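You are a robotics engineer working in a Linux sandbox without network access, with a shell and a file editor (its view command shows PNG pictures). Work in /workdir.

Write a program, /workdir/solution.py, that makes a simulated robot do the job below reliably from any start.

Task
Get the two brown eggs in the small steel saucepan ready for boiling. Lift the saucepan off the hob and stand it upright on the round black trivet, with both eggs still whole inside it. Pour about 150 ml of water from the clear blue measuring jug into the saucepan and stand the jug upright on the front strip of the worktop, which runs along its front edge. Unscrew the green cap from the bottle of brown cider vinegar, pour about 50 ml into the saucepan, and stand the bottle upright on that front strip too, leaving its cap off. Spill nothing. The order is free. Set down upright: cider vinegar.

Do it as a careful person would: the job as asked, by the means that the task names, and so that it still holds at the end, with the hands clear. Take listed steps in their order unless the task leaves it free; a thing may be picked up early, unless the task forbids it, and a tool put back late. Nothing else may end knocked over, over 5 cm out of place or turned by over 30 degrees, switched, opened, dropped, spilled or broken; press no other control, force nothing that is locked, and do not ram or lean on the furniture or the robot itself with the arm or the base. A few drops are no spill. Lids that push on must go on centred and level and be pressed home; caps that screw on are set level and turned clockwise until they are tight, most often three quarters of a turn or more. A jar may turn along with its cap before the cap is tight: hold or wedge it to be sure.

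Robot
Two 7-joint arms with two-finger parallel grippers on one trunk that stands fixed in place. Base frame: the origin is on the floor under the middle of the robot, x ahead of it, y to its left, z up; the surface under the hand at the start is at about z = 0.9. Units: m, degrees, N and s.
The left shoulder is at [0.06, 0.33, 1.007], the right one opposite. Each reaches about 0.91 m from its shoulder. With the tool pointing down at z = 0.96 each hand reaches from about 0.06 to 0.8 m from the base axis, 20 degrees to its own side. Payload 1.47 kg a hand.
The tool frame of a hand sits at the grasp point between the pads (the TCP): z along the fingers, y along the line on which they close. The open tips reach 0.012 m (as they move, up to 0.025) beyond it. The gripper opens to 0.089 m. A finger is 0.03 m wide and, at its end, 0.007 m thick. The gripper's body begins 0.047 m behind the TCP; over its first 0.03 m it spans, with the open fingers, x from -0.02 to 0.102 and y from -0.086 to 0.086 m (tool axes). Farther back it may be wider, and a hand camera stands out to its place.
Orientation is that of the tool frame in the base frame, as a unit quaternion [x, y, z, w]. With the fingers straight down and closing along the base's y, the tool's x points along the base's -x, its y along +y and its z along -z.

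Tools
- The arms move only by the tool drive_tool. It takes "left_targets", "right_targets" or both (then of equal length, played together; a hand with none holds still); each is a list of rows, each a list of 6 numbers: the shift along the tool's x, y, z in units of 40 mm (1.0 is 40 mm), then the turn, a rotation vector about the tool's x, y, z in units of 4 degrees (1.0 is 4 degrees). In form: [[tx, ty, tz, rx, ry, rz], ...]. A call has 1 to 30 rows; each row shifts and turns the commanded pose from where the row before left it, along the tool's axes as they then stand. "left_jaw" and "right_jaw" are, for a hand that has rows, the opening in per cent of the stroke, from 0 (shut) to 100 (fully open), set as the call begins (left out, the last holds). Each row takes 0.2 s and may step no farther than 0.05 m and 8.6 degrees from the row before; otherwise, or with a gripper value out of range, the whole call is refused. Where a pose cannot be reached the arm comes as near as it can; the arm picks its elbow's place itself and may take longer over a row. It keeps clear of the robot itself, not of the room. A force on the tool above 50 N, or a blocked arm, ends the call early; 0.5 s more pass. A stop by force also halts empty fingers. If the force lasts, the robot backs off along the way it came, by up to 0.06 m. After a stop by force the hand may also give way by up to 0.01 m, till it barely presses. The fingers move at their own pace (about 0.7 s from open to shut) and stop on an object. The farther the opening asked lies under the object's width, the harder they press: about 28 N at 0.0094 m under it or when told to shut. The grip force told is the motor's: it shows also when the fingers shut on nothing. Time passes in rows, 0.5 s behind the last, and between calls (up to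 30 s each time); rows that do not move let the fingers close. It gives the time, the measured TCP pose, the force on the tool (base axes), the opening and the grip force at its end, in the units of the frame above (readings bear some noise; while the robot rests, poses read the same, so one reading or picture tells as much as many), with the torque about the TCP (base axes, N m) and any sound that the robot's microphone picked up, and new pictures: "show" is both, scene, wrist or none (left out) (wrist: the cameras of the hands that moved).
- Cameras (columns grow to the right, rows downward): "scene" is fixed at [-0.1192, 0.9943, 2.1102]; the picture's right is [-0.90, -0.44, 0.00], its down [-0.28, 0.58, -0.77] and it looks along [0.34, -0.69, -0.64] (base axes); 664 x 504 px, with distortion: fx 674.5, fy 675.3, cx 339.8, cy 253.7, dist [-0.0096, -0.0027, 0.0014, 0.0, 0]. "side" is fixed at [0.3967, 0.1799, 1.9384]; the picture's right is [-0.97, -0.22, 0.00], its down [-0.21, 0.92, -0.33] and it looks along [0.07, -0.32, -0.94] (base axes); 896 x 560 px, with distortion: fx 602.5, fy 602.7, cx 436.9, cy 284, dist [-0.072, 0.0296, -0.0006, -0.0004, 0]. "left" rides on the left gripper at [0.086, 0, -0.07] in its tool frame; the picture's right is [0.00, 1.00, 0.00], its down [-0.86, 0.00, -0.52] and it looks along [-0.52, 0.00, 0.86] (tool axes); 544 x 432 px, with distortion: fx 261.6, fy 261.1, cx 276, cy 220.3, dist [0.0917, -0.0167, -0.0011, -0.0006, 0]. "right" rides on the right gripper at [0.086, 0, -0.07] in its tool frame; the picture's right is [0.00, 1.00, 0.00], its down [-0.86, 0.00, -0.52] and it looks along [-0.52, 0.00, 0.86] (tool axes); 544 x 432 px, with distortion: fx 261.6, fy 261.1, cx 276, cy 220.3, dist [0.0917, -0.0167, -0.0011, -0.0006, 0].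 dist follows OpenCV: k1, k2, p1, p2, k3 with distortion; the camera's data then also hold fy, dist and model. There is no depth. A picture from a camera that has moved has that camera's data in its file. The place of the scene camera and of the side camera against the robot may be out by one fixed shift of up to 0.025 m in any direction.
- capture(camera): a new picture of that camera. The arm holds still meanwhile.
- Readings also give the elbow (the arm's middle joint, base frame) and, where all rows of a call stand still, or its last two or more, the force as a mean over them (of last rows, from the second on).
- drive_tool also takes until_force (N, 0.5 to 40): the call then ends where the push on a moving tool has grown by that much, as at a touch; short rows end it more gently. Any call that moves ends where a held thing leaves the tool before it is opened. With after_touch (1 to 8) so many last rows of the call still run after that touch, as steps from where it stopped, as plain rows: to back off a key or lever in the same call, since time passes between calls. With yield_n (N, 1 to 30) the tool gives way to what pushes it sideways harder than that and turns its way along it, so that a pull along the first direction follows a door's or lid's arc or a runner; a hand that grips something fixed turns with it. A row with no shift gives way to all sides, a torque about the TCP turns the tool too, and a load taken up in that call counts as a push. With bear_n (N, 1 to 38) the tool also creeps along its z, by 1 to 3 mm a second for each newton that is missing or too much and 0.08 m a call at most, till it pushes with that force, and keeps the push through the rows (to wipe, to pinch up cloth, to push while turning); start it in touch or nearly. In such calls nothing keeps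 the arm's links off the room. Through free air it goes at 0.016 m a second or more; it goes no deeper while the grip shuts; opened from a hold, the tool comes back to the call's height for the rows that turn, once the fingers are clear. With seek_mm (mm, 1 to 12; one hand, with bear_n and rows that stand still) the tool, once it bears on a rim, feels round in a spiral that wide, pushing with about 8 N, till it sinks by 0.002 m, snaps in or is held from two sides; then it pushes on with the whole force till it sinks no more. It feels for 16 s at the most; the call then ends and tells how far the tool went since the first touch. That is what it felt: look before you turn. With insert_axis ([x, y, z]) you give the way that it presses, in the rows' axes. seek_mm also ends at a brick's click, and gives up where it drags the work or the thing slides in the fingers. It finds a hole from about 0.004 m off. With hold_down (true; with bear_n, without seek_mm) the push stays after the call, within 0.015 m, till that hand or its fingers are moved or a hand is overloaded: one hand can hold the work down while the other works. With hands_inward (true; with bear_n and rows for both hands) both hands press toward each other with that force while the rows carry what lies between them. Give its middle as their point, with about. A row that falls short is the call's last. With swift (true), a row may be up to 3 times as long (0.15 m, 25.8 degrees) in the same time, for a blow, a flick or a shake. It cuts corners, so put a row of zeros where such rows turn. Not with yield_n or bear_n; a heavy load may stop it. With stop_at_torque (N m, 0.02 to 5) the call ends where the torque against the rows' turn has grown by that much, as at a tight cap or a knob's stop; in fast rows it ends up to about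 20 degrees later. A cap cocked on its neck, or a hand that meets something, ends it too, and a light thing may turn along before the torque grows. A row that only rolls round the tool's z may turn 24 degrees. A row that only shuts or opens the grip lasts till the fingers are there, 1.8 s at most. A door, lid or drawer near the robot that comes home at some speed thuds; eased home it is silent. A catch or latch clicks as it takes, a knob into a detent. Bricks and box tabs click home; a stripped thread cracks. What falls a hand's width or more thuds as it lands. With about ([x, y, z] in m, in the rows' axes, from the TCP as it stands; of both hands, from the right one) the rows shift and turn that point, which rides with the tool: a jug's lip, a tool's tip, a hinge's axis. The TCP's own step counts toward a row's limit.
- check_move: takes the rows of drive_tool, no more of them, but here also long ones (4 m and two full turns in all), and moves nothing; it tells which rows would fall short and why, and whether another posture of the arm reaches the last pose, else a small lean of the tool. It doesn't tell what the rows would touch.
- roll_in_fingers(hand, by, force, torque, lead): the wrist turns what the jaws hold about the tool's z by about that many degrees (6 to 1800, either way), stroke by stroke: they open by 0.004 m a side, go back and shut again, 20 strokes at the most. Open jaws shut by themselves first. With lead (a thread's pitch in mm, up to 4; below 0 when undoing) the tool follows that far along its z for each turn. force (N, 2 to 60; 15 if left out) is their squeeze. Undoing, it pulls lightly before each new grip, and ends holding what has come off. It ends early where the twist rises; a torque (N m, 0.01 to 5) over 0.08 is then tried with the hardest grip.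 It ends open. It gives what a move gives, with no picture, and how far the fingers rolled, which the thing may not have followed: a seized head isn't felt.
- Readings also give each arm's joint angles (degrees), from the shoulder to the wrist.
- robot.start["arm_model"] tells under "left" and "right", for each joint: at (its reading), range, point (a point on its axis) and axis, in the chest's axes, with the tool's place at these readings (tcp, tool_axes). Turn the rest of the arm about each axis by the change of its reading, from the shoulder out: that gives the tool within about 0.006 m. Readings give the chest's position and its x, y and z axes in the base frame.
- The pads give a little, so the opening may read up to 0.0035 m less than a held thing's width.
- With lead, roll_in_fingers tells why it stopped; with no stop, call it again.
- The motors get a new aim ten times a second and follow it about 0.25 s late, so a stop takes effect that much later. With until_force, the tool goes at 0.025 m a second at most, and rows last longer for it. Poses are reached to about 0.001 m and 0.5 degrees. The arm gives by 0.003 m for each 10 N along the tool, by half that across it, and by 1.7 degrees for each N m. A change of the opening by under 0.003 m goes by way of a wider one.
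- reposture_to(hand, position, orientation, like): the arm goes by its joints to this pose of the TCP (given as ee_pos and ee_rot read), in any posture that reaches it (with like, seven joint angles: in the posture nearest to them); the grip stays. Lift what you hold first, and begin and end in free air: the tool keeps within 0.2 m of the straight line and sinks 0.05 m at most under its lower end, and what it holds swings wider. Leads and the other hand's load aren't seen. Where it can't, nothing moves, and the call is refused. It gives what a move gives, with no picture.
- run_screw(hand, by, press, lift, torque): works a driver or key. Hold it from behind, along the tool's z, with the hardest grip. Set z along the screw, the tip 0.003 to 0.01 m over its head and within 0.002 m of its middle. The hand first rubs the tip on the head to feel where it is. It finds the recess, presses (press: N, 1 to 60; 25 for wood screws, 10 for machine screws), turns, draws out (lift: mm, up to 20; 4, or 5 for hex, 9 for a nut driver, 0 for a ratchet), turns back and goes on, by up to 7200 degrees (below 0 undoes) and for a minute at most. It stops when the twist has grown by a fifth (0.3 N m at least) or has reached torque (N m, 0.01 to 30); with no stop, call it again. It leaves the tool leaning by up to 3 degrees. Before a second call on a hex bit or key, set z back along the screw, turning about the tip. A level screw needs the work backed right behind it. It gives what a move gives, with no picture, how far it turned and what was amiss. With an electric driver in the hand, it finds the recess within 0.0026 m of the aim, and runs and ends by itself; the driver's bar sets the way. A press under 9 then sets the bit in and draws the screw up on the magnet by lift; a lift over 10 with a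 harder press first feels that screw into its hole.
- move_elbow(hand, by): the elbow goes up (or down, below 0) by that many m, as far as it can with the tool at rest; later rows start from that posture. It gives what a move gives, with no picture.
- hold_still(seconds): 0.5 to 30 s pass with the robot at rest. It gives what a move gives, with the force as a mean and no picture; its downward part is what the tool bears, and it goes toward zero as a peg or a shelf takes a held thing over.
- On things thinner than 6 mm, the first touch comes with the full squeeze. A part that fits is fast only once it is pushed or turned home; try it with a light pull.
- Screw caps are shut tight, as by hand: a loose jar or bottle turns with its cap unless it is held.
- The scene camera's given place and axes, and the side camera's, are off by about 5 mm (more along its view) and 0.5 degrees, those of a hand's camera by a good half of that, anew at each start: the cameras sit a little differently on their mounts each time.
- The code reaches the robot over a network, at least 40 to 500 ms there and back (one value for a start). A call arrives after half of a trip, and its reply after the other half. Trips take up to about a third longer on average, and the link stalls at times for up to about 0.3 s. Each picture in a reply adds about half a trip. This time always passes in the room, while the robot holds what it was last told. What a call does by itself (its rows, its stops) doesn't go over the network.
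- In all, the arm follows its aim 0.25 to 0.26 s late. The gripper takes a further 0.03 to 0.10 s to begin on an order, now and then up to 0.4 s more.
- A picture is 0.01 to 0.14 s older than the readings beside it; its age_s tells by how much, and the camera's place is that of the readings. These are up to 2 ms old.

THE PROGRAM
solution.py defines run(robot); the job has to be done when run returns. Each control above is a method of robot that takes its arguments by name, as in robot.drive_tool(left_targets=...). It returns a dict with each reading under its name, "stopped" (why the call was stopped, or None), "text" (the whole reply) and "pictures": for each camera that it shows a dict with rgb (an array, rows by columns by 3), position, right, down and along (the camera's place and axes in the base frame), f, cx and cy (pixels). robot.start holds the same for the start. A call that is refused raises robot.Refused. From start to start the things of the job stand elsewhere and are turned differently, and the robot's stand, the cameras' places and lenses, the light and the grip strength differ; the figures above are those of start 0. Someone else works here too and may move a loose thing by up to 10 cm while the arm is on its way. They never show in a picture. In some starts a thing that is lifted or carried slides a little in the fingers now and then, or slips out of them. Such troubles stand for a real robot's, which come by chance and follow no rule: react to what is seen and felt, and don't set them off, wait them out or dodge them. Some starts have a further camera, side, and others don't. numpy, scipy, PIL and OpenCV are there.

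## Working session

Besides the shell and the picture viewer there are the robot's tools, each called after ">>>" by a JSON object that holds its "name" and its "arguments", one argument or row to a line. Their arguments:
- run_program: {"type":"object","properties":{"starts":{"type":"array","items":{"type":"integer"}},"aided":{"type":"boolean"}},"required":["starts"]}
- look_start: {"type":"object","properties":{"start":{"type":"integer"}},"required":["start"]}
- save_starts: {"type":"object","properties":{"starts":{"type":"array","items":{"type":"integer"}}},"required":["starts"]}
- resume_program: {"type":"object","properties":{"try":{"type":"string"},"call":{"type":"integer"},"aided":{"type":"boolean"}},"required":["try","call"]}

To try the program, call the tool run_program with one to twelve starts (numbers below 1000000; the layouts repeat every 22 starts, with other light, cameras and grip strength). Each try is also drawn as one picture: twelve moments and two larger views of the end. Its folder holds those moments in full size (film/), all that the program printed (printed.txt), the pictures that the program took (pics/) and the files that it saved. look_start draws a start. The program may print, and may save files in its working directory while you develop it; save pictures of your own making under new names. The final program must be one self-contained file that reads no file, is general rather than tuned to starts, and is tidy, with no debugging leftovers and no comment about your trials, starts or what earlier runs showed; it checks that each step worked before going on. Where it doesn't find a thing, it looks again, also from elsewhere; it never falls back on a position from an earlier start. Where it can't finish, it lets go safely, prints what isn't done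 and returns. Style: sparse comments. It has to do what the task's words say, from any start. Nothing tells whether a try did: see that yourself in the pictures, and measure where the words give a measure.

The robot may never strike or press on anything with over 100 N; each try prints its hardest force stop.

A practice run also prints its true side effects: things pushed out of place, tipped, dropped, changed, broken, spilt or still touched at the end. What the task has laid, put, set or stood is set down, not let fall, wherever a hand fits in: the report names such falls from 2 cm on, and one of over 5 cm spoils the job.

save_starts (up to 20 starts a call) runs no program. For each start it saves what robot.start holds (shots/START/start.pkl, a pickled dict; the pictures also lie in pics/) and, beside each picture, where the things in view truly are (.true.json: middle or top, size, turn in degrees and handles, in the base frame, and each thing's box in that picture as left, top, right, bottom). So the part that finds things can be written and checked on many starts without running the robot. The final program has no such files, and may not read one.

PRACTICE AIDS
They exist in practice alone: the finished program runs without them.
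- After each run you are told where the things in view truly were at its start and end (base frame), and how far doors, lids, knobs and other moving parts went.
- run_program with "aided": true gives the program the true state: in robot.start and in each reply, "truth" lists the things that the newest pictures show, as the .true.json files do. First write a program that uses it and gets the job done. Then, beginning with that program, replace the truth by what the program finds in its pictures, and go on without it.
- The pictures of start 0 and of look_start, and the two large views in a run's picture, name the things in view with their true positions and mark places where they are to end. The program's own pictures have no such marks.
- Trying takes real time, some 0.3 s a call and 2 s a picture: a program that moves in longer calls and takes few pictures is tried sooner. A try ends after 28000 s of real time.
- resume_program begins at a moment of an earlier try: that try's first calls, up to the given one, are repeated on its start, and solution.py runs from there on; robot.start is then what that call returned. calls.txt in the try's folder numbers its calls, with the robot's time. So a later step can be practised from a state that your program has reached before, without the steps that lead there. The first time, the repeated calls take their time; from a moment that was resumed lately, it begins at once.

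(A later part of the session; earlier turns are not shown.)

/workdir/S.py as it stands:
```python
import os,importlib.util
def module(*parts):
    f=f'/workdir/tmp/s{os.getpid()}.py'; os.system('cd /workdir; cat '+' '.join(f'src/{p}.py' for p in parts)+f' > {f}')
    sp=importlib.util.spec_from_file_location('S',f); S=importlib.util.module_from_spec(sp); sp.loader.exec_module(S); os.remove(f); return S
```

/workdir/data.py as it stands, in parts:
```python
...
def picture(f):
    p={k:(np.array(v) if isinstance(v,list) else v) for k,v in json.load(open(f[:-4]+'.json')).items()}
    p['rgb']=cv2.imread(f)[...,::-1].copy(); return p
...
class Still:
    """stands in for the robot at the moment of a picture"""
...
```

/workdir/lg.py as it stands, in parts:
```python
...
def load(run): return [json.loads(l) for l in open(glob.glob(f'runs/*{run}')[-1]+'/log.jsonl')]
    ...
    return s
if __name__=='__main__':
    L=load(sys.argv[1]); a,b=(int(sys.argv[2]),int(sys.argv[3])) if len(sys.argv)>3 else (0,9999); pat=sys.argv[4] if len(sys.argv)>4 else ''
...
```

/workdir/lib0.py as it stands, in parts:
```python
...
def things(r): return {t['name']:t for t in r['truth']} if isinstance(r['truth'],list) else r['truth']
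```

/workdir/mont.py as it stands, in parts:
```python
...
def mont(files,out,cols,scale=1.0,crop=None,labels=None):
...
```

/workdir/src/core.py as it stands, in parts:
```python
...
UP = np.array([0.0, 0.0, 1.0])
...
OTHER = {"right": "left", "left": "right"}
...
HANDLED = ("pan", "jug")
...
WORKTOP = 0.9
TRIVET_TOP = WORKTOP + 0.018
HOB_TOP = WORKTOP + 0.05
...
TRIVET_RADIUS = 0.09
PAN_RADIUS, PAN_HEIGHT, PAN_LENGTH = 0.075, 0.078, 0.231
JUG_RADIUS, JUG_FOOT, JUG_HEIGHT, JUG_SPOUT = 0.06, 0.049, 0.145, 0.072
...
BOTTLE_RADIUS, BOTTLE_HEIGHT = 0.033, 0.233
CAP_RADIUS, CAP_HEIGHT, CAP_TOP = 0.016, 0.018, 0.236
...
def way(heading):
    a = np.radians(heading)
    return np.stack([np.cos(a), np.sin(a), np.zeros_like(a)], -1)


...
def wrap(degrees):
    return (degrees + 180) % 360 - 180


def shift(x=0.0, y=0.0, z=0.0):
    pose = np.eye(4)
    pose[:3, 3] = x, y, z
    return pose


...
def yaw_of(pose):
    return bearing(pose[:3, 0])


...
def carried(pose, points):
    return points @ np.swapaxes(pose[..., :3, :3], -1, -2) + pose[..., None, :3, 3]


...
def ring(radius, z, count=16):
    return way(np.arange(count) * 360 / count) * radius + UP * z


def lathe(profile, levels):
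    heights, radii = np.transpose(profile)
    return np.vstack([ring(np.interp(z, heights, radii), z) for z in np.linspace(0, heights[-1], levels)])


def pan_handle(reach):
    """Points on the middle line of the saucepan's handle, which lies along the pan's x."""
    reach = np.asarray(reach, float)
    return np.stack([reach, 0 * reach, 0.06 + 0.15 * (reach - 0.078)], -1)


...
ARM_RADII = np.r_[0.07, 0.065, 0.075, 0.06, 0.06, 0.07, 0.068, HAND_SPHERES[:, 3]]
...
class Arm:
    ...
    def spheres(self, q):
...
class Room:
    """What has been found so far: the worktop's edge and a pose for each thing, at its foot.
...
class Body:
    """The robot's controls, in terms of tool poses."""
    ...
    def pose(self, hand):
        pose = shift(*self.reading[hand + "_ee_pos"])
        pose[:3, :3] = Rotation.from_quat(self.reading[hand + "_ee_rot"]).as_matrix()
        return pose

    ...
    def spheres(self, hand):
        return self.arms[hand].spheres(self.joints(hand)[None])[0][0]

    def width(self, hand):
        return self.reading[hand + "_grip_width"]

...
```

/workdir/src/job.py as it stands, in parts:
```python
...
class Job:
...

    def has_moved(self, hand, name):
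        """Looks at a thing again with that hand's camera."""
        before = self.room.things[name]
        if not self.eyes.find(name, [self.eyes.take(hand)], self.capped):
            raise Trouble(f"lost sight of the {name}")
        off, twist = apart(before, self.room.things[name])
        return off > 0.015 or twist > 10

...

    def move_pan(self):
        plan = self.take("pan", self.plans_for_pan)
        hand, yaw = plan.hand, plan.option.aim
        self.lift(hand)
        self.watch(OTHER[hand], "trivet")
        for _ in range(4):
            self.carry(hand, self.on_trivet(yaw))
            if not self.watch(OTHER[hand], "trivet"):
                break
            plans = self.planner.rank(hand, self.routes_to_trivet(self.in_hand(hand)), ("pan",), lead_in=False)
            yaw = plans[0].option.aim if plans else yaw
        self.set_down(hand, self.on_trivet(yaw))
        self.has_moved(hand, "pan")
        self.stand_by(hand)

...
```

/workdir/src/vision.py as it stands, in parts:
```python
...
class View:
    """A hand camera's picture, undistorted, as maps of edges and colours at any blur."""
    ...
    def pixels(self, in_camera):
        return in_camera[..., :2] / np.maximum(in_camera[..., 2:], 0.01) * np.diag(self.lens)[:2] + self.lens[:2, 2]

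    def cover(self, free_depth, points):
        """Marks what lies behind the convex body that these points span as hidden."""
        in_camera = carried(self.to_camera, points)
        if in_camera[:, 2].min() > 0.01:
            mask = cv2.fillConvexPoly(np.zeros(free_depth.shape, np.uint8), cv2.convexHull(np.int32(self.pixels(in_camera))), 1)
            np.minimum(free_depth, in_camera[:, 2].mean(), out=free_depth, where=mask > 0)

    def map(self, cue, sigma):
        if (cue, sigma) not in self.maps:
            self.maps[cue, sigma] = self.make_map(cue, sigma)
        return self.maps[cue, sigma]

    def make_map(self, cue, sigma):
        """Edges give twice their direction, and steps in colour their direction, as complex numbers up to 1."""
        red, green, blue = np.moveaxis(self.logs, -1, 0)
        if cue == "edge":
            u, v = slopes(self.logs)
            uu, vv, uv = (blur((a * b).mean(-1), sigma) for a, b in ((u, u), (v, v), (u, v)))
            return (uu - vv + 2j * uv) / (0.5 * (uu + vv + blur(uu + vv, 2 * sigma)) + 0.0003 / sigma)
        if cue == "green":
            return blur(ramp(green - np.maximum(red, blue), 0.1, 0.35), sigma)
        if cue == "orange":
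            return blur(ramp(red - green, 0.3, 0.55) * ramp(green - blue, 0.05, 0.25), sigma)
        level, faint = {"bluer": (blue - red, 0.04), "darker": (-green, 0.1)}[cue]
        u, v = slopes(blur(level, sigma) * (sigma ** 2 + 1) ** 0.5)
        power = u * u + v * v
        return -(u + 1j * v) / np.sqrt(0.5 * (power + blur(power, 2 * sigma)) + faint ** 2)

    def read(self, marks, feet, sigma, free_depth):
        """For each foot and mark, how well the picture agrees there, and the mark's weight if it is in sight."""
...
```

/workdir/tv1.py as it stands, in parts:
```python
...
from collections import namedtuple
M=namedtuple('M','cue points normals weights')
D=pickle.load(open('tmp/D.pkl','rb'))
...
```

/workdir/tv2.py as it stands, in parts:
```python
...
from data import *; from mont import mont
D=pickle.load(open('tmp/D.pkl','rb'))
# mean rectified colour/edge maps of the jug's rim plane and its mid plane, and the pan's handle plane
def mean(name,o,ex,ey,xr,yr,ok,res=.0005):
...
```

View /workdir/v/m.png

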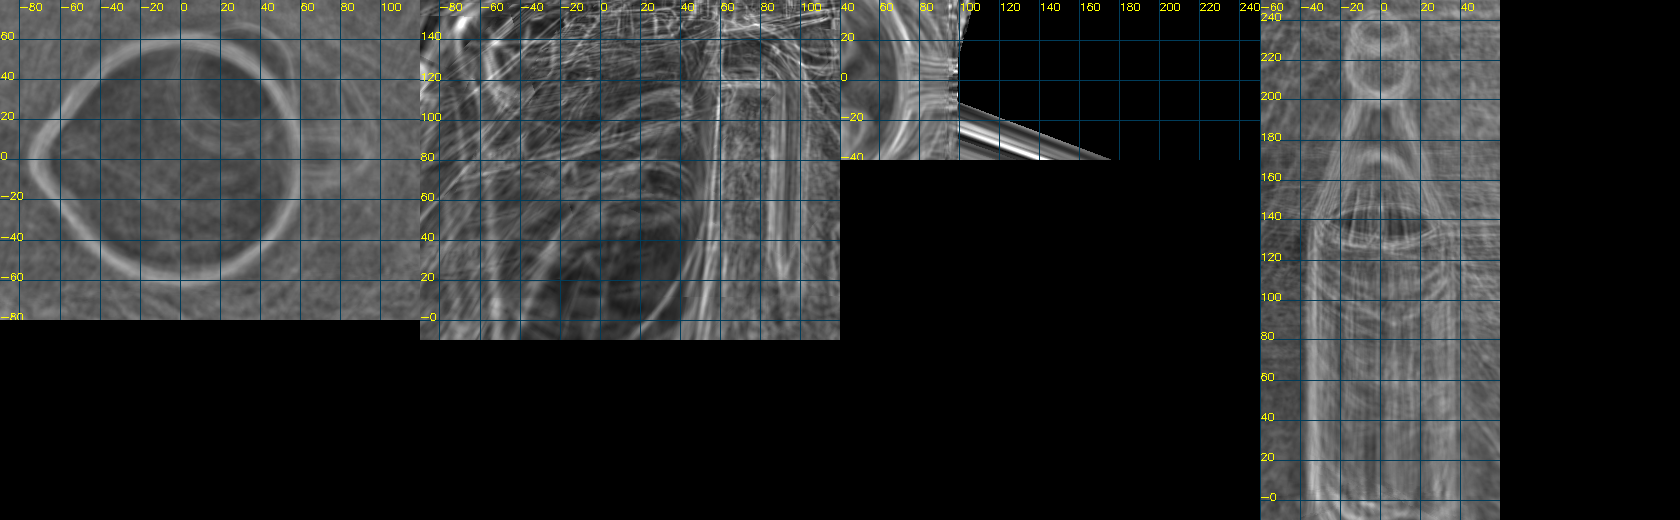

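```bash
cd /workdir && cat >> src/vision.py <<'EOF'


# ---------------------------------------------------------------- how the things look

# Points in a thing's own frame where a cue should show, with the outward normals of the planes of sight.
# Eyes are the camera's places in that frame, one for each pose that is tried.
Marks = namedtuple("Marks", "cue points normals weights")


def loop(eyes, points):
    tangents = np.roll(points, -1, 0) - np.roll(points, 1, 0)
    return points, np.cross(tangents, eyes[:, None] - points), np.ones((len(eyes), len(points)))


def wall_end(eyes, points, slope, facing):
    """The part of a wall's round end where that wall faces the eye, or where it does not."""
    points, normals, _ = loop(eyes, points)
    outward = points * (1, 1, 0) / np.hypot(points[:, :1], points[:, 1:2]) - slope * UP
    return points, normals, 1.0 * ((np.sum(outward * (eyes[:, None] - points), -1) > 0) == facing)


def flanks(eyes, low, high, count):
    """Both sides of a cone's outline; low and high are (height, radius)."""
    heights, radii = np.linspace(low, high, 2 * count + 1)[1::2].T
    slope = (high[1] - low[1]) / (high[0] - low[0])
    cosine = (low[1] + slope * (eyes[:, 2:] - low[0])) / (np.hypot(eyes[:, :1], eyes[:, 1:2]) + 1e-9)
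    angles = np.arctan2(eyes[:, 1:2], eyes[:, :1]) + np.arccos(np.clip(cosine, -1, 1)) * np.repeat([1, -1], count)
    spokes = way(np.degrees(angles))
    points = spokes * np.tile(radii, 2)[:, None] + np.outer(np.tile(heights, 2), UP)
    return points, spokes - slope * UP, np.repeat(1.0 * (np.abs(cosine) < 1), 2 * count, 1)


def bar(eyes, middle, half_width, half_thickness):
    """Both sides of a bar that runs through these points in the xz plane."""
    normals = np.cross(np.gradient(middle, axis=0), eyes[:, None] - middle)
    normals /= np.linalg.norm(normals, axis=-1, keepdims=True)
    offsets = normals * np.hypot(half_width * normals[..., 1:2], half_thickness * np.hypot(normals[..., :1], normals[..., 2:]))
    return np.hstack([middle + offsets, middle - offsets]), np.hstack([normals, -normals]), np.ones((len(eyes), 2 * len(middle)))


def joined(*parts):
    points, normals, weights = zip(*parts)
    points = [np.broadcast_to(p, n.shape) for p, n in zip(points, normals)]
    return np.hstack(points), np.hstack(normals), np.hstack(weights)


def outline(eyes, low, high, around, along, rim=None):
    slope = (high[1] - low[1]) / (high[0] - low[0])
    rim = ring(high[1], high[0], around) if rim is None else rim
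    return joined(wall_end(eyes, ring(low[1], low[0], around), slope, True), flanks(eyes, low, high, along),
                  wall_end(eyes, rim, slope, False))


def patch(eyes, points):
    return points, None, np.ones((len(eyes), len(points)))


# Each look is a list of (importance, agreement that counts as full, marks).

def trivet_look(eyes, turned):
    edge = outline(eyes, (0.002, TRIVET_RADIUS), (0.017, TRIVET_RADIUS), 40, 1)
    return [(2, 1, Marks("darker", *edge)), (1, 1, Marks("edge", *edge))]


def pan_look(eyes, turned):
    opening = np.vstack([ring(radius, PAN_HEIGHT, count) for radius, count in ((0.012, 3), (0.035, 10), (0.058, 16))])
    wall = joined(wall_end(eyes, ring(0.069, 0.006, 24), 0, True), flanks(eyes, (0.01, 0.072), (0.075, 0.072), 3))
    look = [(4, 1, Marks("edge", *loop(eyes, ring(0.0725, PAN_HEIGHT, 40)))), (0.5, 1, Marks("edge", *wall)),
            (1.5, 0.08, Marks("orange", *patch(eyes, opening)))]
    if turned:
        look.append((2, 1, Marks("edge", *bar(eyes, pan_handle(np.linspace(0.095, 0.22, 14)), 0.0105, 0.005))))
    return look


JUG_HANDLE = np.array([(x, 0, 0.13) for x in (0.067, 0.073, 0.079, 0.085)] + [(0.092, 0, 0.124)]
                      + [(0.095, 0, z) for z in np.linspace(0.113, 0.04, 7)])


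def jug_look(eyes, turned):
    rim = ring(0.0592, 0, 40)
    if turned:
        rim /= np.cos(np.radians(np.maximum(35 - np.abs(np.arange(0, 360, 9) - 180), 0)))[:, None]
    rim += JUG_HEIGHT * UP
    edge = outline(eyes, (0.002, JUG_FOOT), (JUG_HEIGHT, JUG_RADIUS), 32, 8, rim)
    look = [(3, 1, Marks("bluer", *edge)), (1, 1, Marks("edge", *edge)), (1, 1, Marks("edge", *loop(eyes, rim)))]
    if turned:
        handle = bar(eyes, JUG_HANDLE, 0.011, 0.006)
        look += [(1.2, 1, Marks("bluer", *handle)), (0.6, 1, Marks("edge", *handle))]
    return look


def bottle_body(eyes):
    return joined(wall_end(eyes, ring(0.031, 0.003, 20), 0, True), flanks(eyes, (0.005, 0.033), (0.135, 0.033), 9))


def bottle_shoulder(eyes):
    return flanks(eyes, (0.14, 0.032), (0.2, 0.0135), 5)


def capped_bottle_look(eyes, turned):
    body = bottle_body(eyes)
    return [(2, 1, Marks("edge", *body)), (1, 1, Marks("darker", *body)), (0.5, 1, Marks("edge", *bottle_shoulder(eyes))),
            (2, 1, Marks("greener", *outline(eyes, (0.213, 0.0155), (CAP_TOP - 0.001, 0.0155), 16, 3))),
            (1, 0.8, Marks("green", *patch(eyes, ring(0.008, 0.228, 6))))]


def open_bottle_look(eyes, turned):
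    body, band = bottle_body(eyes), ring(0.0145, 0.215, 16)
    neck = joined(loop(eyes, band), loop(eyes, ring(0.012, BOTTLE_HEIGHT, 12)))
    return [(2, 1, Marks("edge", *body)), (1, 1, Marks("darker", *body)), (0.7, 1, Marks("edge", *bottle_shoulder(eyes))),
            (0.7, 1, Marks("edge", *neck)), (1, 0.4, Marks("green", *patch(eyes, band)))]


def cap_look(eyes, turned):
    return [(2, 1, Marks("greener", *outline(eyes, (0.001, CAP_RADIUS), (CAP_HEIGHT - 0.001, CAP_RADIUS), 16, 2))),
            (1, 0.8, Marks("green", *patch(eyes, ring(0.008, CAP_HEIGHT / 2, 6))))]


# ---------------------------------------------------------------- finding

CHANCE = 0.2
BALL = np.vstack([ring(np.cos(a), np.sin(a), 8) for a in np.radians([-75, -40, 0, 40, 75])])
Match = namedtuple("Match", "score agreement sight foot")


def poses_at(places, heights):
    """Upright poses from rows of x, y and yaw."""
    feet = np.tile(np.eye(4), (len(places), 1, 1))
    feet[:, :3, 0], feet[:, :3, 1] = way(places[:, 2]), way(places[:, 2] + 90)
    feet[:, :2, 3], feet[:, 2, 3] = places[:, :2], heights
    return feet


class Search:
    """Matches one thing's look against some views."""

    def __init__(self, look, views, free_depths):
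        self.look, self.views, self.free_depths = look, views, free_depths

    def judge(self, feet, step, turned):
        """For each pose, the agreement beyond chance and the share of the look in sight, summed over the views."""
        scores, sight = np.zeros(len(feet)), np.zeros(len(feet))
        for view, free_depth in zip(self.views, self.free_depths):
            eyes = np.einsum("ni,nij->nj", view.eye - feet[:, :3, 3], feet[:, :3, :3])
            reach = max(np.linalg.norm(eyes - 0.1 * UP, axis=1).min(), 0.15)
            sigma = int(np.clip(round(0.5 * view.lens[0, 0] * step / reach), 1, 8))
            look = self.look(eyes, turned)
            total = sum(importance for importance, _, _ in look)
            for importance, full, marks in look:
                values, weights = view.read(marks, feet, sigma, free_depth)
                seen = weights.sum(1) + 1e-9
                share = importance / total * seen / np.maximum(marks.weights.sum(1), 1)
                scores += share * (np.minimum((values * weights).sum(1) / seen / full, 1) - CHANCE)
                sight += share
        return scores, sight

    def climb(self, place, height_at, step, turned):
        """The best place near this one."""
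        around = np.array(list(product(range(-2, 3), range(-2, 3), range(-2, 3) if turned else [0]))) * (step, step, 500 * step)
        for _ in range(3):
            places = place + around
            best = self.judge(poses_at(places, height_at(places)), step, turned)[0].argmax()
            place = places[best]
            if np.abs(around[best] / (step, step, 500 * step)).max() < 1.5:
                break
        return place

    def best(self, xs, ys, step, height_at, handled):
        grid = np.stack(np.meshgrid(np.arange(*xs, step), np.arange(*ys, step), [0]), -1)[:, :, 0]
        places = grid.reshape(-1, 3)
        scores = self.judge(poses_at(places, height_at(places)), step, False)[0].reshape(grid.shape[:2])
        peaks = np.flatnonzero(scores == cv2.dilate(scores, np.ones((5, 5))))
        matches = []
        for place in places[peaks[np.argsort(-scores.ravel()[peaks])[:5]]]:
            place = self.climb(place, height_at, 0.004, False)
            if handled:
                turns = place + np.outer(np.arange(0, 360, 3), (0, 0, 1))
                place = turns[self.judge(poses_at(turns, height_at(turns)), 0.004, True)[0].argmax()]
                place = self.climb(place, height_at, 0.003, True)
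            place = self.climb(place, height_at, 0.001, handled)
            feet = poses_at(place[None], height_at(place[None]))
            (score,), (sight,) = self.judge(feet, 0.003, handled)
            matches.append(Match(score, CHANCE + score / sight, sight, feet[0]))
        self.matches = matches
        return max(matches, key=lambda match: match.score)


class Eyes:
    """Finds the worktop's edge and the things in the hand cameras' pictures, and notes them in the room."""

    def __init__(self, body, room):
        self.body, self.room = body, room

    def take(self, hand):
        view = View(self.body.picture(hand))
        tool, half = self.body.pose(hand), self.body.width(hand) / 2
        for side in (1, -1):
            pad = product((-0.017, 0.017), (half - 0.002, half + 0.012), (-0.03, 0.027 - 0.25 * half))
            link = product((-0.02, 0.02), (half, half + 0.028), (-0.035, -0.008 - 0.25 * half))
            base = product((-0.02, 0.02), (0.02, 0.09), (-0.05, -0.04))
            for corners in (list(pad), [*link, *base]):
                view.cover(view.free_depth, carried(tool, np.multiply(corners, (1, side, 1))))
        view.cover(view.free_depth, carried(tool, np.array(list(product((-0.02, 0.041), (-0.07, 0.07), (-0.05, -0.047))))))
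        for centre, radius in zip(self.body.spheres(OTHER[hand]), ARM_RADII):
            view.cover(view.free_depth, centre + radius * BALL)
        return view

    def search(self, name, views, capped):
        free_depths = [view.free_depth.copy() for view in views]
        if name in ("trivet", "cap") and "pan" in self.room.things:
            for view, free_depth in zip(views, free_depths):
                view.cover(free_depth, carried(self.room.things["pan"], lathe(((0, 0.07), (PAN_HEIGHT, PAN_RADIUS)), 2)) + 0.002 * UP)
        look = {"trivet": trivet_look, "pan": pan_look, "jug": jug_look, "cap": cap_look,
                "bottle": capped_bottle_look if capped else open_bottle_look}[name]
        return Search(look, views, free_depths)

    def support(self, name, places):
        if name != "pan":
            return WORKTOP
        trivet = self.room.things.get("trivet", shift(9))[:2, 3]
        on_trivet = np.linalg.norm(places[:, :2] - trivet, axis=1) < TRIVET_RADIUS
        return np.where(places[:, 0] > self.room.edge + 0.35, HOB_TOP, np.where(on_trivet, TRIVET_TOP, WORKTOP))

    def match(self, name, views, capped, xs, ys):
        search = self.search(name, views, capped)
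        self.last = search
        step = 0.007 if name in ("bottle", "cap") else 0.01
        return search.best(xs, ys, step, lambda places: self.support(name, places), name in HANDLED)

    def match_near(self, name, views, capped):
        x, y = self.room.things[name][:2, 3]
        return self.match(name, views, capped, (max(x - 0.13, self.room.edge), x + 0.131), (y - 0.13, y + 0.131))

    def match_anywhere(self, name, views, capped):
        depth = 0.7 if name == "pan" else 0.32
        return self.match(name, views, capped, (self.room.edge + 0.01, self.room.edge + depth), (-0.75, 0.75))
EOF
python3 - <<'EOF'
s=open('/workdir/src/vision.py').read()
s=s.replace('''{"bluer": (blue - red, 0.04), "darker": (-green, 0.1)}[cue]''','''{"bluer": (blue - red, 0.04), "darker": (-green, 0.1),
                        "greener": (green - np.maximum(red, blue), 0.06)}[cue]''')
open('/workdir/src/vision.py','w').write(s)
EOF
cat > tv.py <<'EOF'
import pickle,sys,os,time,numpy as np,cv2
cv2.setNumThreads(1)
from S import module; S=module('core','vision')
from data import *; from mont import mont
np.set_printoptions(precision=3,suppress=True,linewidth=200)
D=pickle.load(open('tmp/D.pkl','rb'))
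def setup(d):
    room=S.Room(); room.edge=d['edge']; room.things=dict(d['things']); eyes=S.Eyes(S.Body(Still(d)),room); return eyes,eyes.take(d['hand'])
def target(d):
    st=d['stack']
    if 'has_moved' not in st: return None
    if 'watch' in st: return 'trivet' if 'move_pan' in st else 'pan'
    if 'move_pan' in st: return 'pan'
    p=np.array(d['reading'][d['hand']+'_ee_pos'])
    return min(('jug','bottle')+(() if d['capped'] else ('cap',)),key=lambda n:np.linalg.norm((d['things'][n][:3,3]-p)[:2])-.02*(n=='jug'))
def kind(d,i):
    st=d['stack']
    if 'watch' in st: return 'watch'
    if 'take' in st[:-1]: return 'near' if 'take' in D[i-1]['stack'][:-1] and D[i-1]['n']>=d['n']-2 else 'far'
    return 'after'
def draw(view,look,foot,free=None,col=(0,255,255),im=None):
    if im is None:
        im=np.uint8(np.clip(np.exp(view.logs)-10,0,255))[...,::-1].copy()
        if free is not None: im[free<8]=im[free<8]//2+np.uint8([70,0,70])
    eyes=(np.linalg.inv(foot)@np.r_[view.eye,1])[None,:3]
    for _,_,m in look(eyes,True):
        P=np.broadcast_to(m.points,m.weights.shape+(3,))[0][m.weights[0]>0]
        for u,v in view.pixels(S.carried(view.to_camera@foot,P)):
            if abs(u)<2000 and abs(v)<2000: cv2.circle(im,(int(u*8),int(v*8)),8,col,-1,cv2.LINE_AA,3)
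    return im
def err(name,foot,true):
    return np.linalg.norm((foot-true)[:2,3])*1000,abs(S.wrap(S.yaw_of(foot)-S.yaw_of(true)))
def near(i):
    d=D[i]; name=target(d); eyes,v=setup(d); t=time.time(); m=eyes.match_near(name,[v],d['capped']); e=err(name,m.foot,d['things'][name])
    rival=max([x for x in eyes.last.matches if err(name,x.foot,d['things'][name])[0]>20] or [S.Match(-1,0,0,0)],key=lambda x:x.score)
    return dict(i=i,key=name+('' if name!='bottle' else '-c' if d['capped'] else '-o')+' '+kind(d,i),err=e[0],yaw=e[1],score=m.score,agree=m.agreement,sight=m.sight,rival=rival.score,rival_agree=rival.agreement,t=time.time()-t,foot=m.foot)
def show(rs,out='v/m.png',cols=4,scale=.85):
    ims=[]
    for r in rs:
        d=D[r['i']]; name=target(d); eyes,v=setup(d); s=eyes.search(name,[v],d['capped']); ims.append(draw(v,s.look,r['foot'],s.free_depths[0]))
    mont(ims,out,cols,scale,labels=[f"{r['i']} {r['key']} e{r['err']:.0f} y{r['yaw']:.0f} a{r['agree']:.2f} s{r['sight']:.2f}" for r in rs])
def report(R):
    for k in sorted({r['key'] for r in R}):
        rs=[r for r in R if r['key']==k]; g=lambda f:np.array([r[f] for r in rs]); ok=g('err')<15
        print(f"{k:16} n{len(rs):3} bad{(~ok).sum():2} err {np.median(g('err')):.1f}/{g('err')[ok].max(initial=0):.1f} yaw {np.median(g('yaw')):.1f}/{g('yaw')[ok].max(initial=0):.1f} agree {g('agree')[ok].min(initial=9):.2f}/{np.median(g('agree')):.2f} sight {g('sight')[ok].min(initial=9):.2f} score {g('score')[ok].min(initial=9):.2f}/{np.median(g('score')):.2f} rival {g('rival').max():.2f}/{np.median(g('rival')):.2f} ra {g('rival_agree').max():.2f} t {g('t').mean():.1f}",[r['i'] for r in rs if r['err']>=15 or r['yaw']>8][:8])
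if __name__=='__main__':
    from multiprocessing import Pool
    pat=sys.argv[1] if len(sys.argv)>1 else ''
    idx=[i for i,d in enumerate(D) if target(d) and pat in target(d) and not('watch' in d['stack'] and d['run'].startswith('006'))]
    R=Pool(2).map(near,idx); report(R); pickle.dump(R,open('tmp/R.pkl','wb'))
EOF
export OMP_NUM_THREADS=1 OPENBLAS_NUM_THREADS=1; time python3 tv.py
```

```text
bottle-c far     n 19 bad 0 err 4.1/7.2 yaw 0.0/0.0 agree 0.49/0.73 sight 1.00 score 0.29/0.53 rival 0.16/0.03 ra 0.71 t 0.5 []
bottle-c near    n 16 bad 0 err 3.2/14.9 yaw 0.0/0.0 agree 0.59/0.86 sight 0.51 score 0.20/0.34 rival 0.17/0.07 ra 1.00 t 0.6 []
bottle-o after   n  9 bad 0 err 2.2/6.1 yaw 0.0/0.0 agree 0.51/0.58 sight 1.00 score 0.31/0.38 rival 0.08/0.05 ra 0.40 t 0.4 []
bottle-o far     n 13 bad 0 err 3.2/5.8 yaw 0.0/0.0 agree 0.49/0.59 sight 0.78 score 0.24/0.39 rival 0.10/0.07 ra 0.67 t 0.4 []
bottle-o near    n 13 bad 3 err 9.5/14.8 yaw 0.0/0.0 agree 0.38/0.53 sight 0.63 score 0.11/0.21 rival 0.24/0.11 ra 0.58 t 0.5 [170, 551, 639]
cap after        n 24 bad 8 err 3.6/4.5 yaw 0.0/0.0 agree 1.00/1.00 sight 1.00 score 0.80/0.80 rival 0.41/-0.00 ra 0.82 t 0.2 [23, 32, 91, 179, 272, 516, 560, 604]
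cap far          n  4 bad 4 err 120.7/0.0 yaw 0.0/0.0 agree 9.00/0.18 sight 9.00 score 9.00/0.01 rival 0.59/0.01 ra 0.79 t 0.2 [87, 131, 262, 506]
cap near         n  4 bad 4 err 148.6/0.0 yaw 0.0/0.0 agree 9.00/0.39 sight 9.00 score 9.00/0.03 rival 0.41/0.03 ra 0.61 t 0.2 [88, 132, 263, 507]
jug after        n 20 bad 0 err 3.1/7.1 yaw 1.3/2.5 agree 0.69/0.87 sight 0.51 score 0.27/0.63 rival 0.08/0.03 ra 0.59 t 0.7 []
jug far          n 20 bad 0 err 2.8/6.1 yaw 1.2/3.5 agree 0.68/0.87 sight 0.64 score 0.33/0.65 rival 0.19/0.05 ra 0.67 t 0.7 []
jug near         n 20 bad 1 err 3.1/5.4 yaw 2.0/6.0 agree 0.55/0.83 sight 0.60 score 0.21/0.50 rival 0.15/0.06 ra 0.40 t 0.8 [452]
pan after        n 16 bad 0 err 4.0/6.1 yaw 0.5/1.5 agree 0.90/0.99 sight 0.88 score 0.63/0.71 rival 0.29/0.22 ra 0.60 t 0.5 []
pan far          n 16 bad 0 err 3.5/6.7 yaw 0.5/1.5 agree 0.86/0.96 sight 0.88 score 0.60/0.68 rival 0.29/0.27 ra 0.65 t 0.5 []
pan near         n 16 bad 0 err 3.6/6.4 yaw 0.5/7.5 agree 0.82/0.88 sight 0.81 score 0.50/0.58 rival 0.19/0.19 ra 0.54 t 0.5 []
pan watch        n 48 bad 0 err 4.5/10.4 yaw 1.5/157.5 agree 0.74/0.96 sight 0.67 score 0.37/0.68 rival 0.44/0.32 ra 0.77 t 0.4 [371, 415, 497, 500, 508, 629, 632]
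trivet watch     n 24 bad 2 err 7.9/13.0 yaw 0.0/0.0 agree 0.45/0.75 sight 0.40 score 0.12/0.40 rival 0.27/0.06 ra 0.74 t 0.2 [293, 356]
real	1m17.437s
user	2m24.034s
sys	0m5.702s
```

```bash
cd /workdir && python3 - <<'EOF'
s=open('tv.py').read()
s=s.replace("""    return min(('jug','bottle')+(() if d['capped'] else ('cap',)),key""","""    if 'stand_on_strip' in st and ('uncap' in st or 'free_hands' in st) and 'make_handy' not in st and 'move_to_strip' not in st: return 'cap'
    return min(('jug','bottle'),key""")
s+='''
'''
open('tv.py','w').write(s)
EOF
export OMP_NUM_THREADS=1 OPENBLAS_NUM_THREADS=1; python3 tv.py | grep "cap\|bottle"; python3 - <<'EOF'
from tv import *
R=pickle.load(open('tmp/R.pkl','rb'))
rs=[r for r in R if (r['err']>11 and 'bottle' in r['key'])][:6]+[r for r in R if r['i'] in(452,371,415,497,293,356)]+[r for r in R if r['key']=='pan near' and r['yaw']>5][:1]+sorted([r for r in R if r['key']=='trivet watch'],key=lambda r:-r['err'])[2:5]
show(rs)
EOF
```

```text
bottle-c far     n 19 bad 0 err 4.1/7.2 yaw 0.0/0.0 agree 0.49/0.73 sight 1.00 score 0.29/0.53 rival 0.16/0.03 ra 0.71 t 0.5 []
bottle-c near    n 16 bad 0 err 3.2/14.9 yaw 0.0/0.0 agree 0.59/0.86 sight 0.51 score 0.20/0.34 rival 0.17/0.07 ra 1.00 t 0.5 []
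bottle-o after   n 16 bad 0 err 3.1/6.1 yaw 0.0/0.0 agree 0.50/0.58 sight 1.00 score 0.30/0.38 rival 0.13/0.05 ra 0.40 t 0.4 []
bottle-o far     n 17 bad 0 err 3.0/5.8 yaw 0.0/0.0 agree 0.49/0.59 sight 0.78 score 0.24/0.39 rival 0.10/0.08 ra 0.67 t 0.4 []
bottle-o near    n 17 bad 3 err 7.3/14.8 yaw 0.0/0.0 agree 0.38/0.53 sight 0.63 score 0.11/0.21 rival 0.24/0.10 ra 0.58 t 0.4 [170, 551, 639]
cap after        n 17 bad 1 err 3.2/4.5 yaw 0.0/0.0 agree 1.00/1.00 sight 1.00 score 0.80/0.80 rival 0.36/-0.00 ra 0.82 t 0.2 [23]
```

View /workdir/v/m.png

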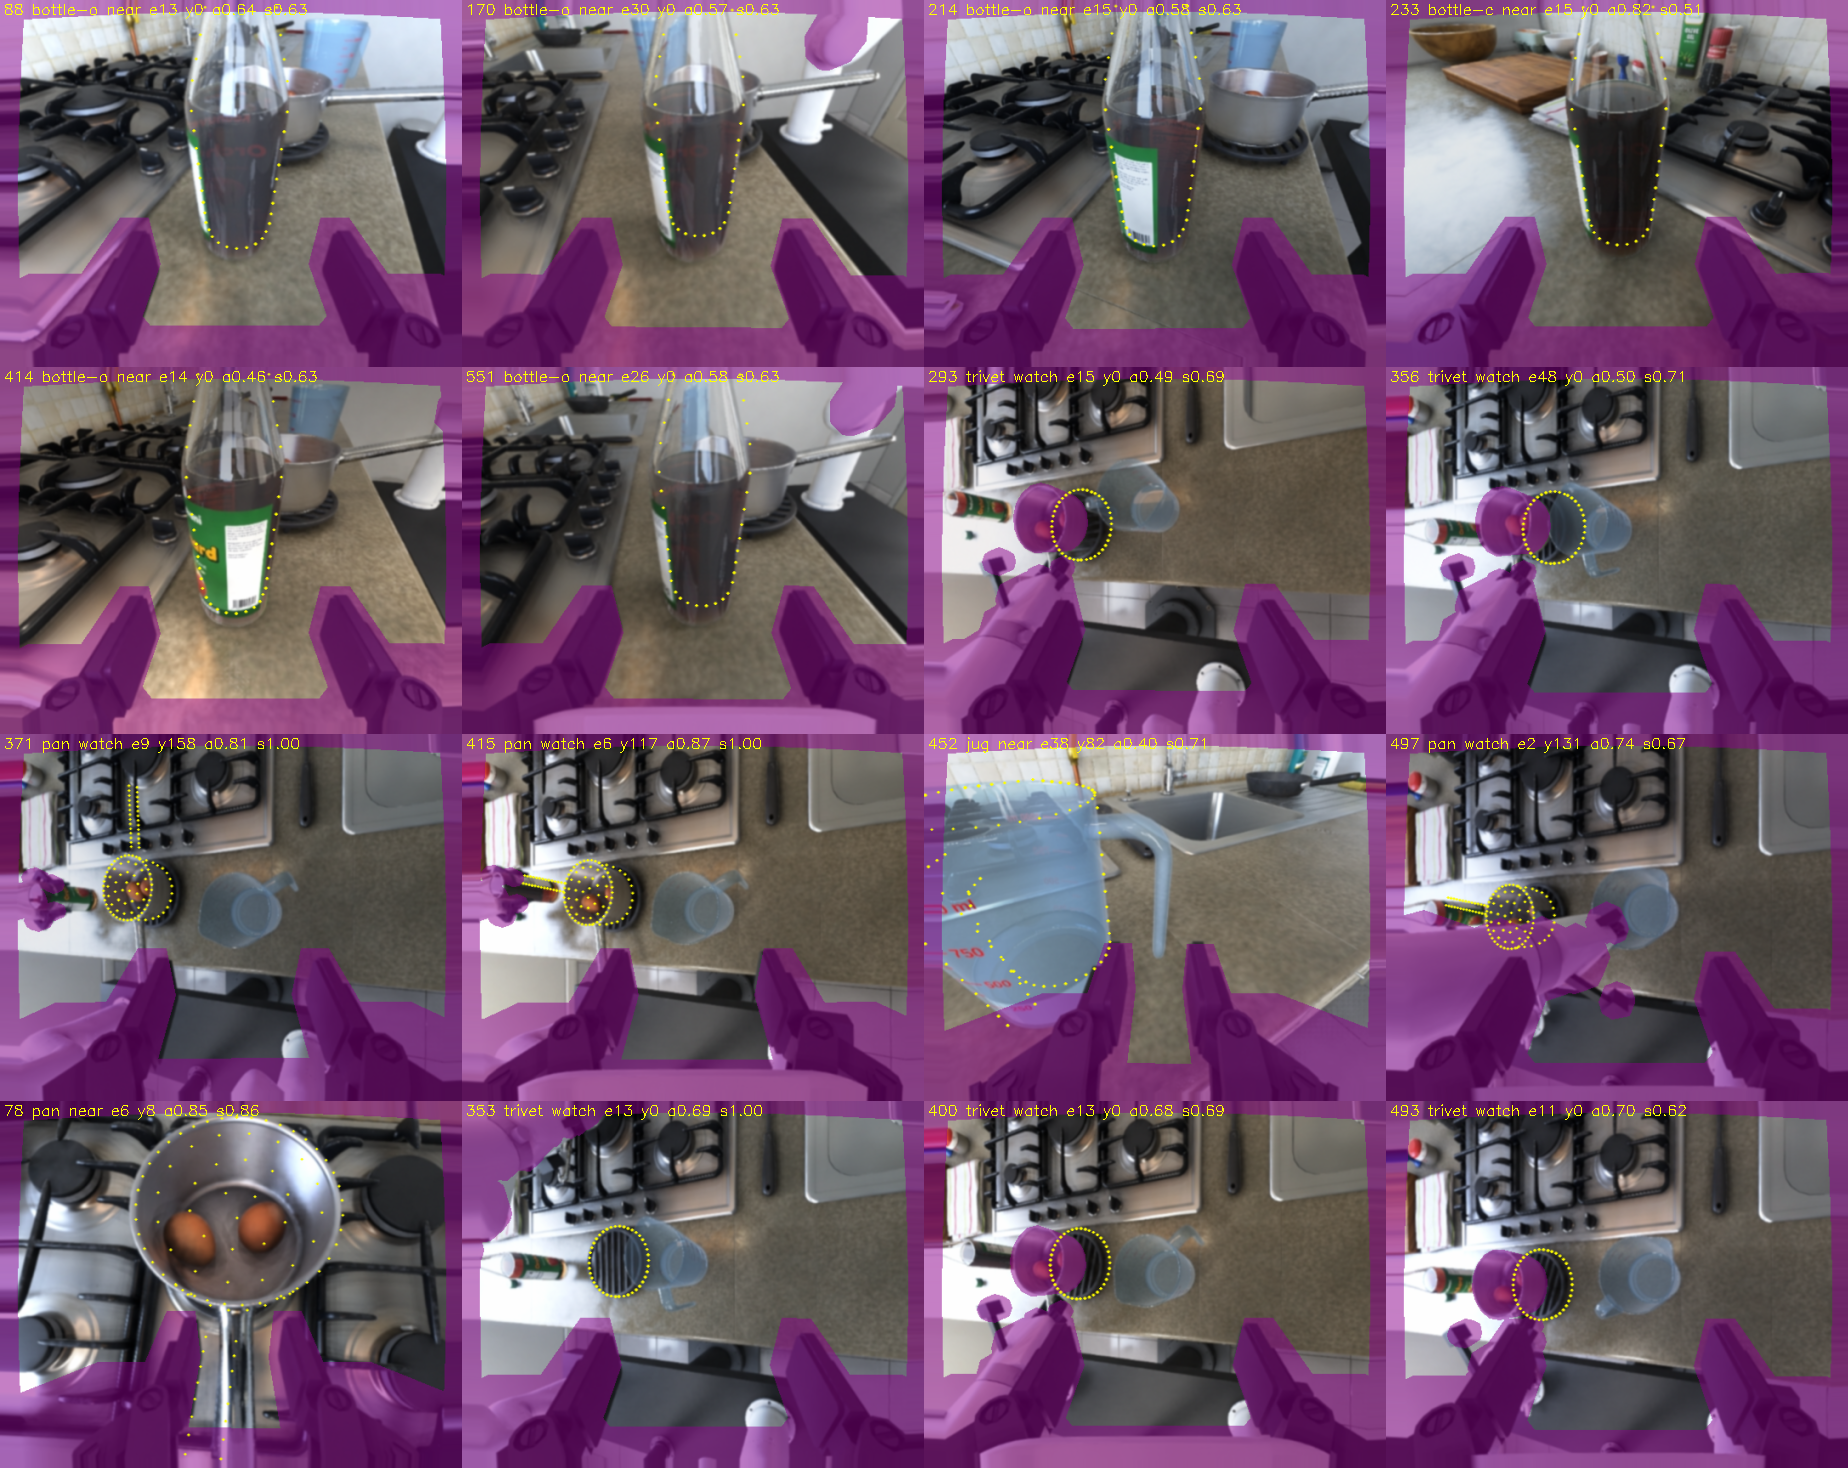

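```bash
cd /workdir && cat > tv3.py <<'EOF'
# radial/height response of hoops at the true pose, with proper masks, per kind of view
from tv import *
def acc(name,cue,zs,rs,sel,front):
    A=np.zeros((len(zs),len(rs))); W=A.copy()+1e-9
    for d,eyes,v in sel:
        F=d['things'][name]; eye=(np.linalg.inv(F)@np.r_[v.eye,1])[:3]
        sp=S.way(np.arange(0,360,10.)); P=rs[None,:,None,None]*sp+zs[:,None,None,None]*S.UP; T=np.cross(S.UP,sp)
        N=np.cross(T,eye-P); w=np.ones(P.shape[:3])*((np.sum(sp*(eye-P),-1)>0)==front)
        val,w=v.read(S.Marks(cue,P.reshape(-1,3),N.reshape(1,-1,3),w.ravel()),F[None],1,v.free_depth)
        A+=(val*w).reshape(P.shape[:3]).sum(-1); W+=w.reshape(P.shape[:3]).sum(-1)
    return A/W
sel=[(d,*setup(d)) for d in D if 'survey' in d['stack'] and d['n']<10 and 'trivet' in d['seen']]
rs=np.arange(.076,.102,.002); print('r   ',rs)
for cue in('edge','darker'):
    for fr,z in((True,.0),(True,.008),(False,.018)): print(cue,fr,z,acc('trivet',cue,np.array([z]),rs,sel,fr)[0].round(2))
sel=[(d,*setup(d)) for i,d in enumerate(D) if target(d)=='bottle' and kind(d,i)=='near']
zs=np.arange(-.006,.022,.002); print('z',zs)
for cue in('edge','darker'): print(cue,acc('bottle',cue,zs,np.array([.032]),sel,True)[:,0].round(2))
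zs=np.arange(.112,.148,.003); print('z',zs)
for cue in('edge','darker'):
    for fr in(True,False): print(cue,fr,acc('bottle',cue,zs,np.array([.031]),sel,fr)[:,0].round(2))
rs=np.arange(.026,.04,.001); print('r',rs)
for cue in('edge','darker'):
  for lo,hi in((.02,.11),(.12,.135)):
    out=[]
    for r in rs:
        a=[]
        for d,e,v in sel:
            F=d['things']['bottle']; eye=(np.linalg.inv(F)@np.r_[v.eye,1])[None,:3]
            val,w=v.read(S.Marks(cue,*S.flanks(eye,(lo,r),(hi,r),8)),F[None],1,v.free_depth); a.append(val.mean())
        out.append(np.mean(a))
    print(cue,lo,np.round(out,2))
EOF
python3 tv3.py
```

```text
r    [0.076 0.078 0.08  0.082 0.084 0.086 0.088 0.09  0.092 0.094 0.096 0.098 0.1  ]
edge True 0.0 [0.48 0.63 0.7  0.73 0.74 0.74 0.74 0.75 0.78 0.78 0.73 0.66 0.59]
edge True 0.008 [0.35 0.54 0.67 0.74 0.77 0.77 0.75 0.73 0.75 0.75 0.74 0.7  0.65]
edge False 0.018 [0.27 0.41 0.53 0.61 0.64 0.68 0.71 0.73 0.7  0.61 0.51 0.42 0.37]
darker True 0.0 [0.18 0.18 0.12 0.03 0.02 0.1  0.29 0.49 0.61 0.63 0.6  0.54 0.48]
darker True 0.008 [ 0.23  0.26  0.22  0.09 -0.03 -0.06  0.06  0.3   0.51  0.61  0.62  0.59  0.54]
darker False 0.018 [0.14 0.29 0.4  0.45 0.46 0.47 0.51 0.55 0.55 0.49 0.41 0.33 0.27]
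z [-0.006 -0.004 -0.002  0.     0.002  0.004  0.006  0.008  0.01   0.012  0.014  0.016  0.018  0.02 ]
edge [0.34 0.38 0.43 0.48 0.52 0.52 0.5  0.48 0.49 0.49 0.5  0.49 0.45 0.44]
darker [0.26 0.27 0.26 0.25 0.24 0.25 0.27 0.28 0.28 0.28 0.27 0.22 0.16 0.1 ]
z [0.112 0.115 0.118 0.121 0.124 0.127 0.13  0.133 0.136 0.139 0.142 0.145]
edge True [ 0.19  0.18  0.14  0.19  0.17  0.01 -0.03  0.03  0.13  0.25  0.2  -0.11]
edge False [ 0.11  0.16  0.11  0.04 -0.04 -0.1  -0.08 -0.06  0.07  0.17  0.05 -0.09]
darker True [ 0.13  0.2   0.18  0.17  0.2   0.13  0.07  0.01 -0.09 -0.26 -0.21 -0.12]
darker False [ 0.2   0.24  0.23  0.2   0.16  0.14  0.13  0.12  0.06  0.03 -0.05 -0.03]
r [0.026 0.027 0.028 0.029 0.03  0.031 0.032 0.033 0.034 0.035 0.036 0.037 0.038 0.039 0.04 ]
edge 0.02 [ 0.37  0.41  0.46  0.49  0.55  0.62  0.62  0.56  0.46  0.36  0.23  0.11  0.02 -0.06 -0.11]
edge 0.12 [ 0.12  0.17  0.25  0.37  0.45  0.5   0.51  0.45  0.35  0.22  0.09 -0.04 -0.12 -0.16 -0.17]
darker 0.02 [ 0.1   0.14  0.18  0.19  0.18  0.19  0.17  0.09  0.02 -0.03 -0.05 -0.05 -0.02 -0.    0.  ]
darker 0.12 [0.09 0.13 0.19 0.22 0.23 0.3  0.29 0.26 0.21 0.1  0.03 0.01 0.02 0.03 0.04]
```

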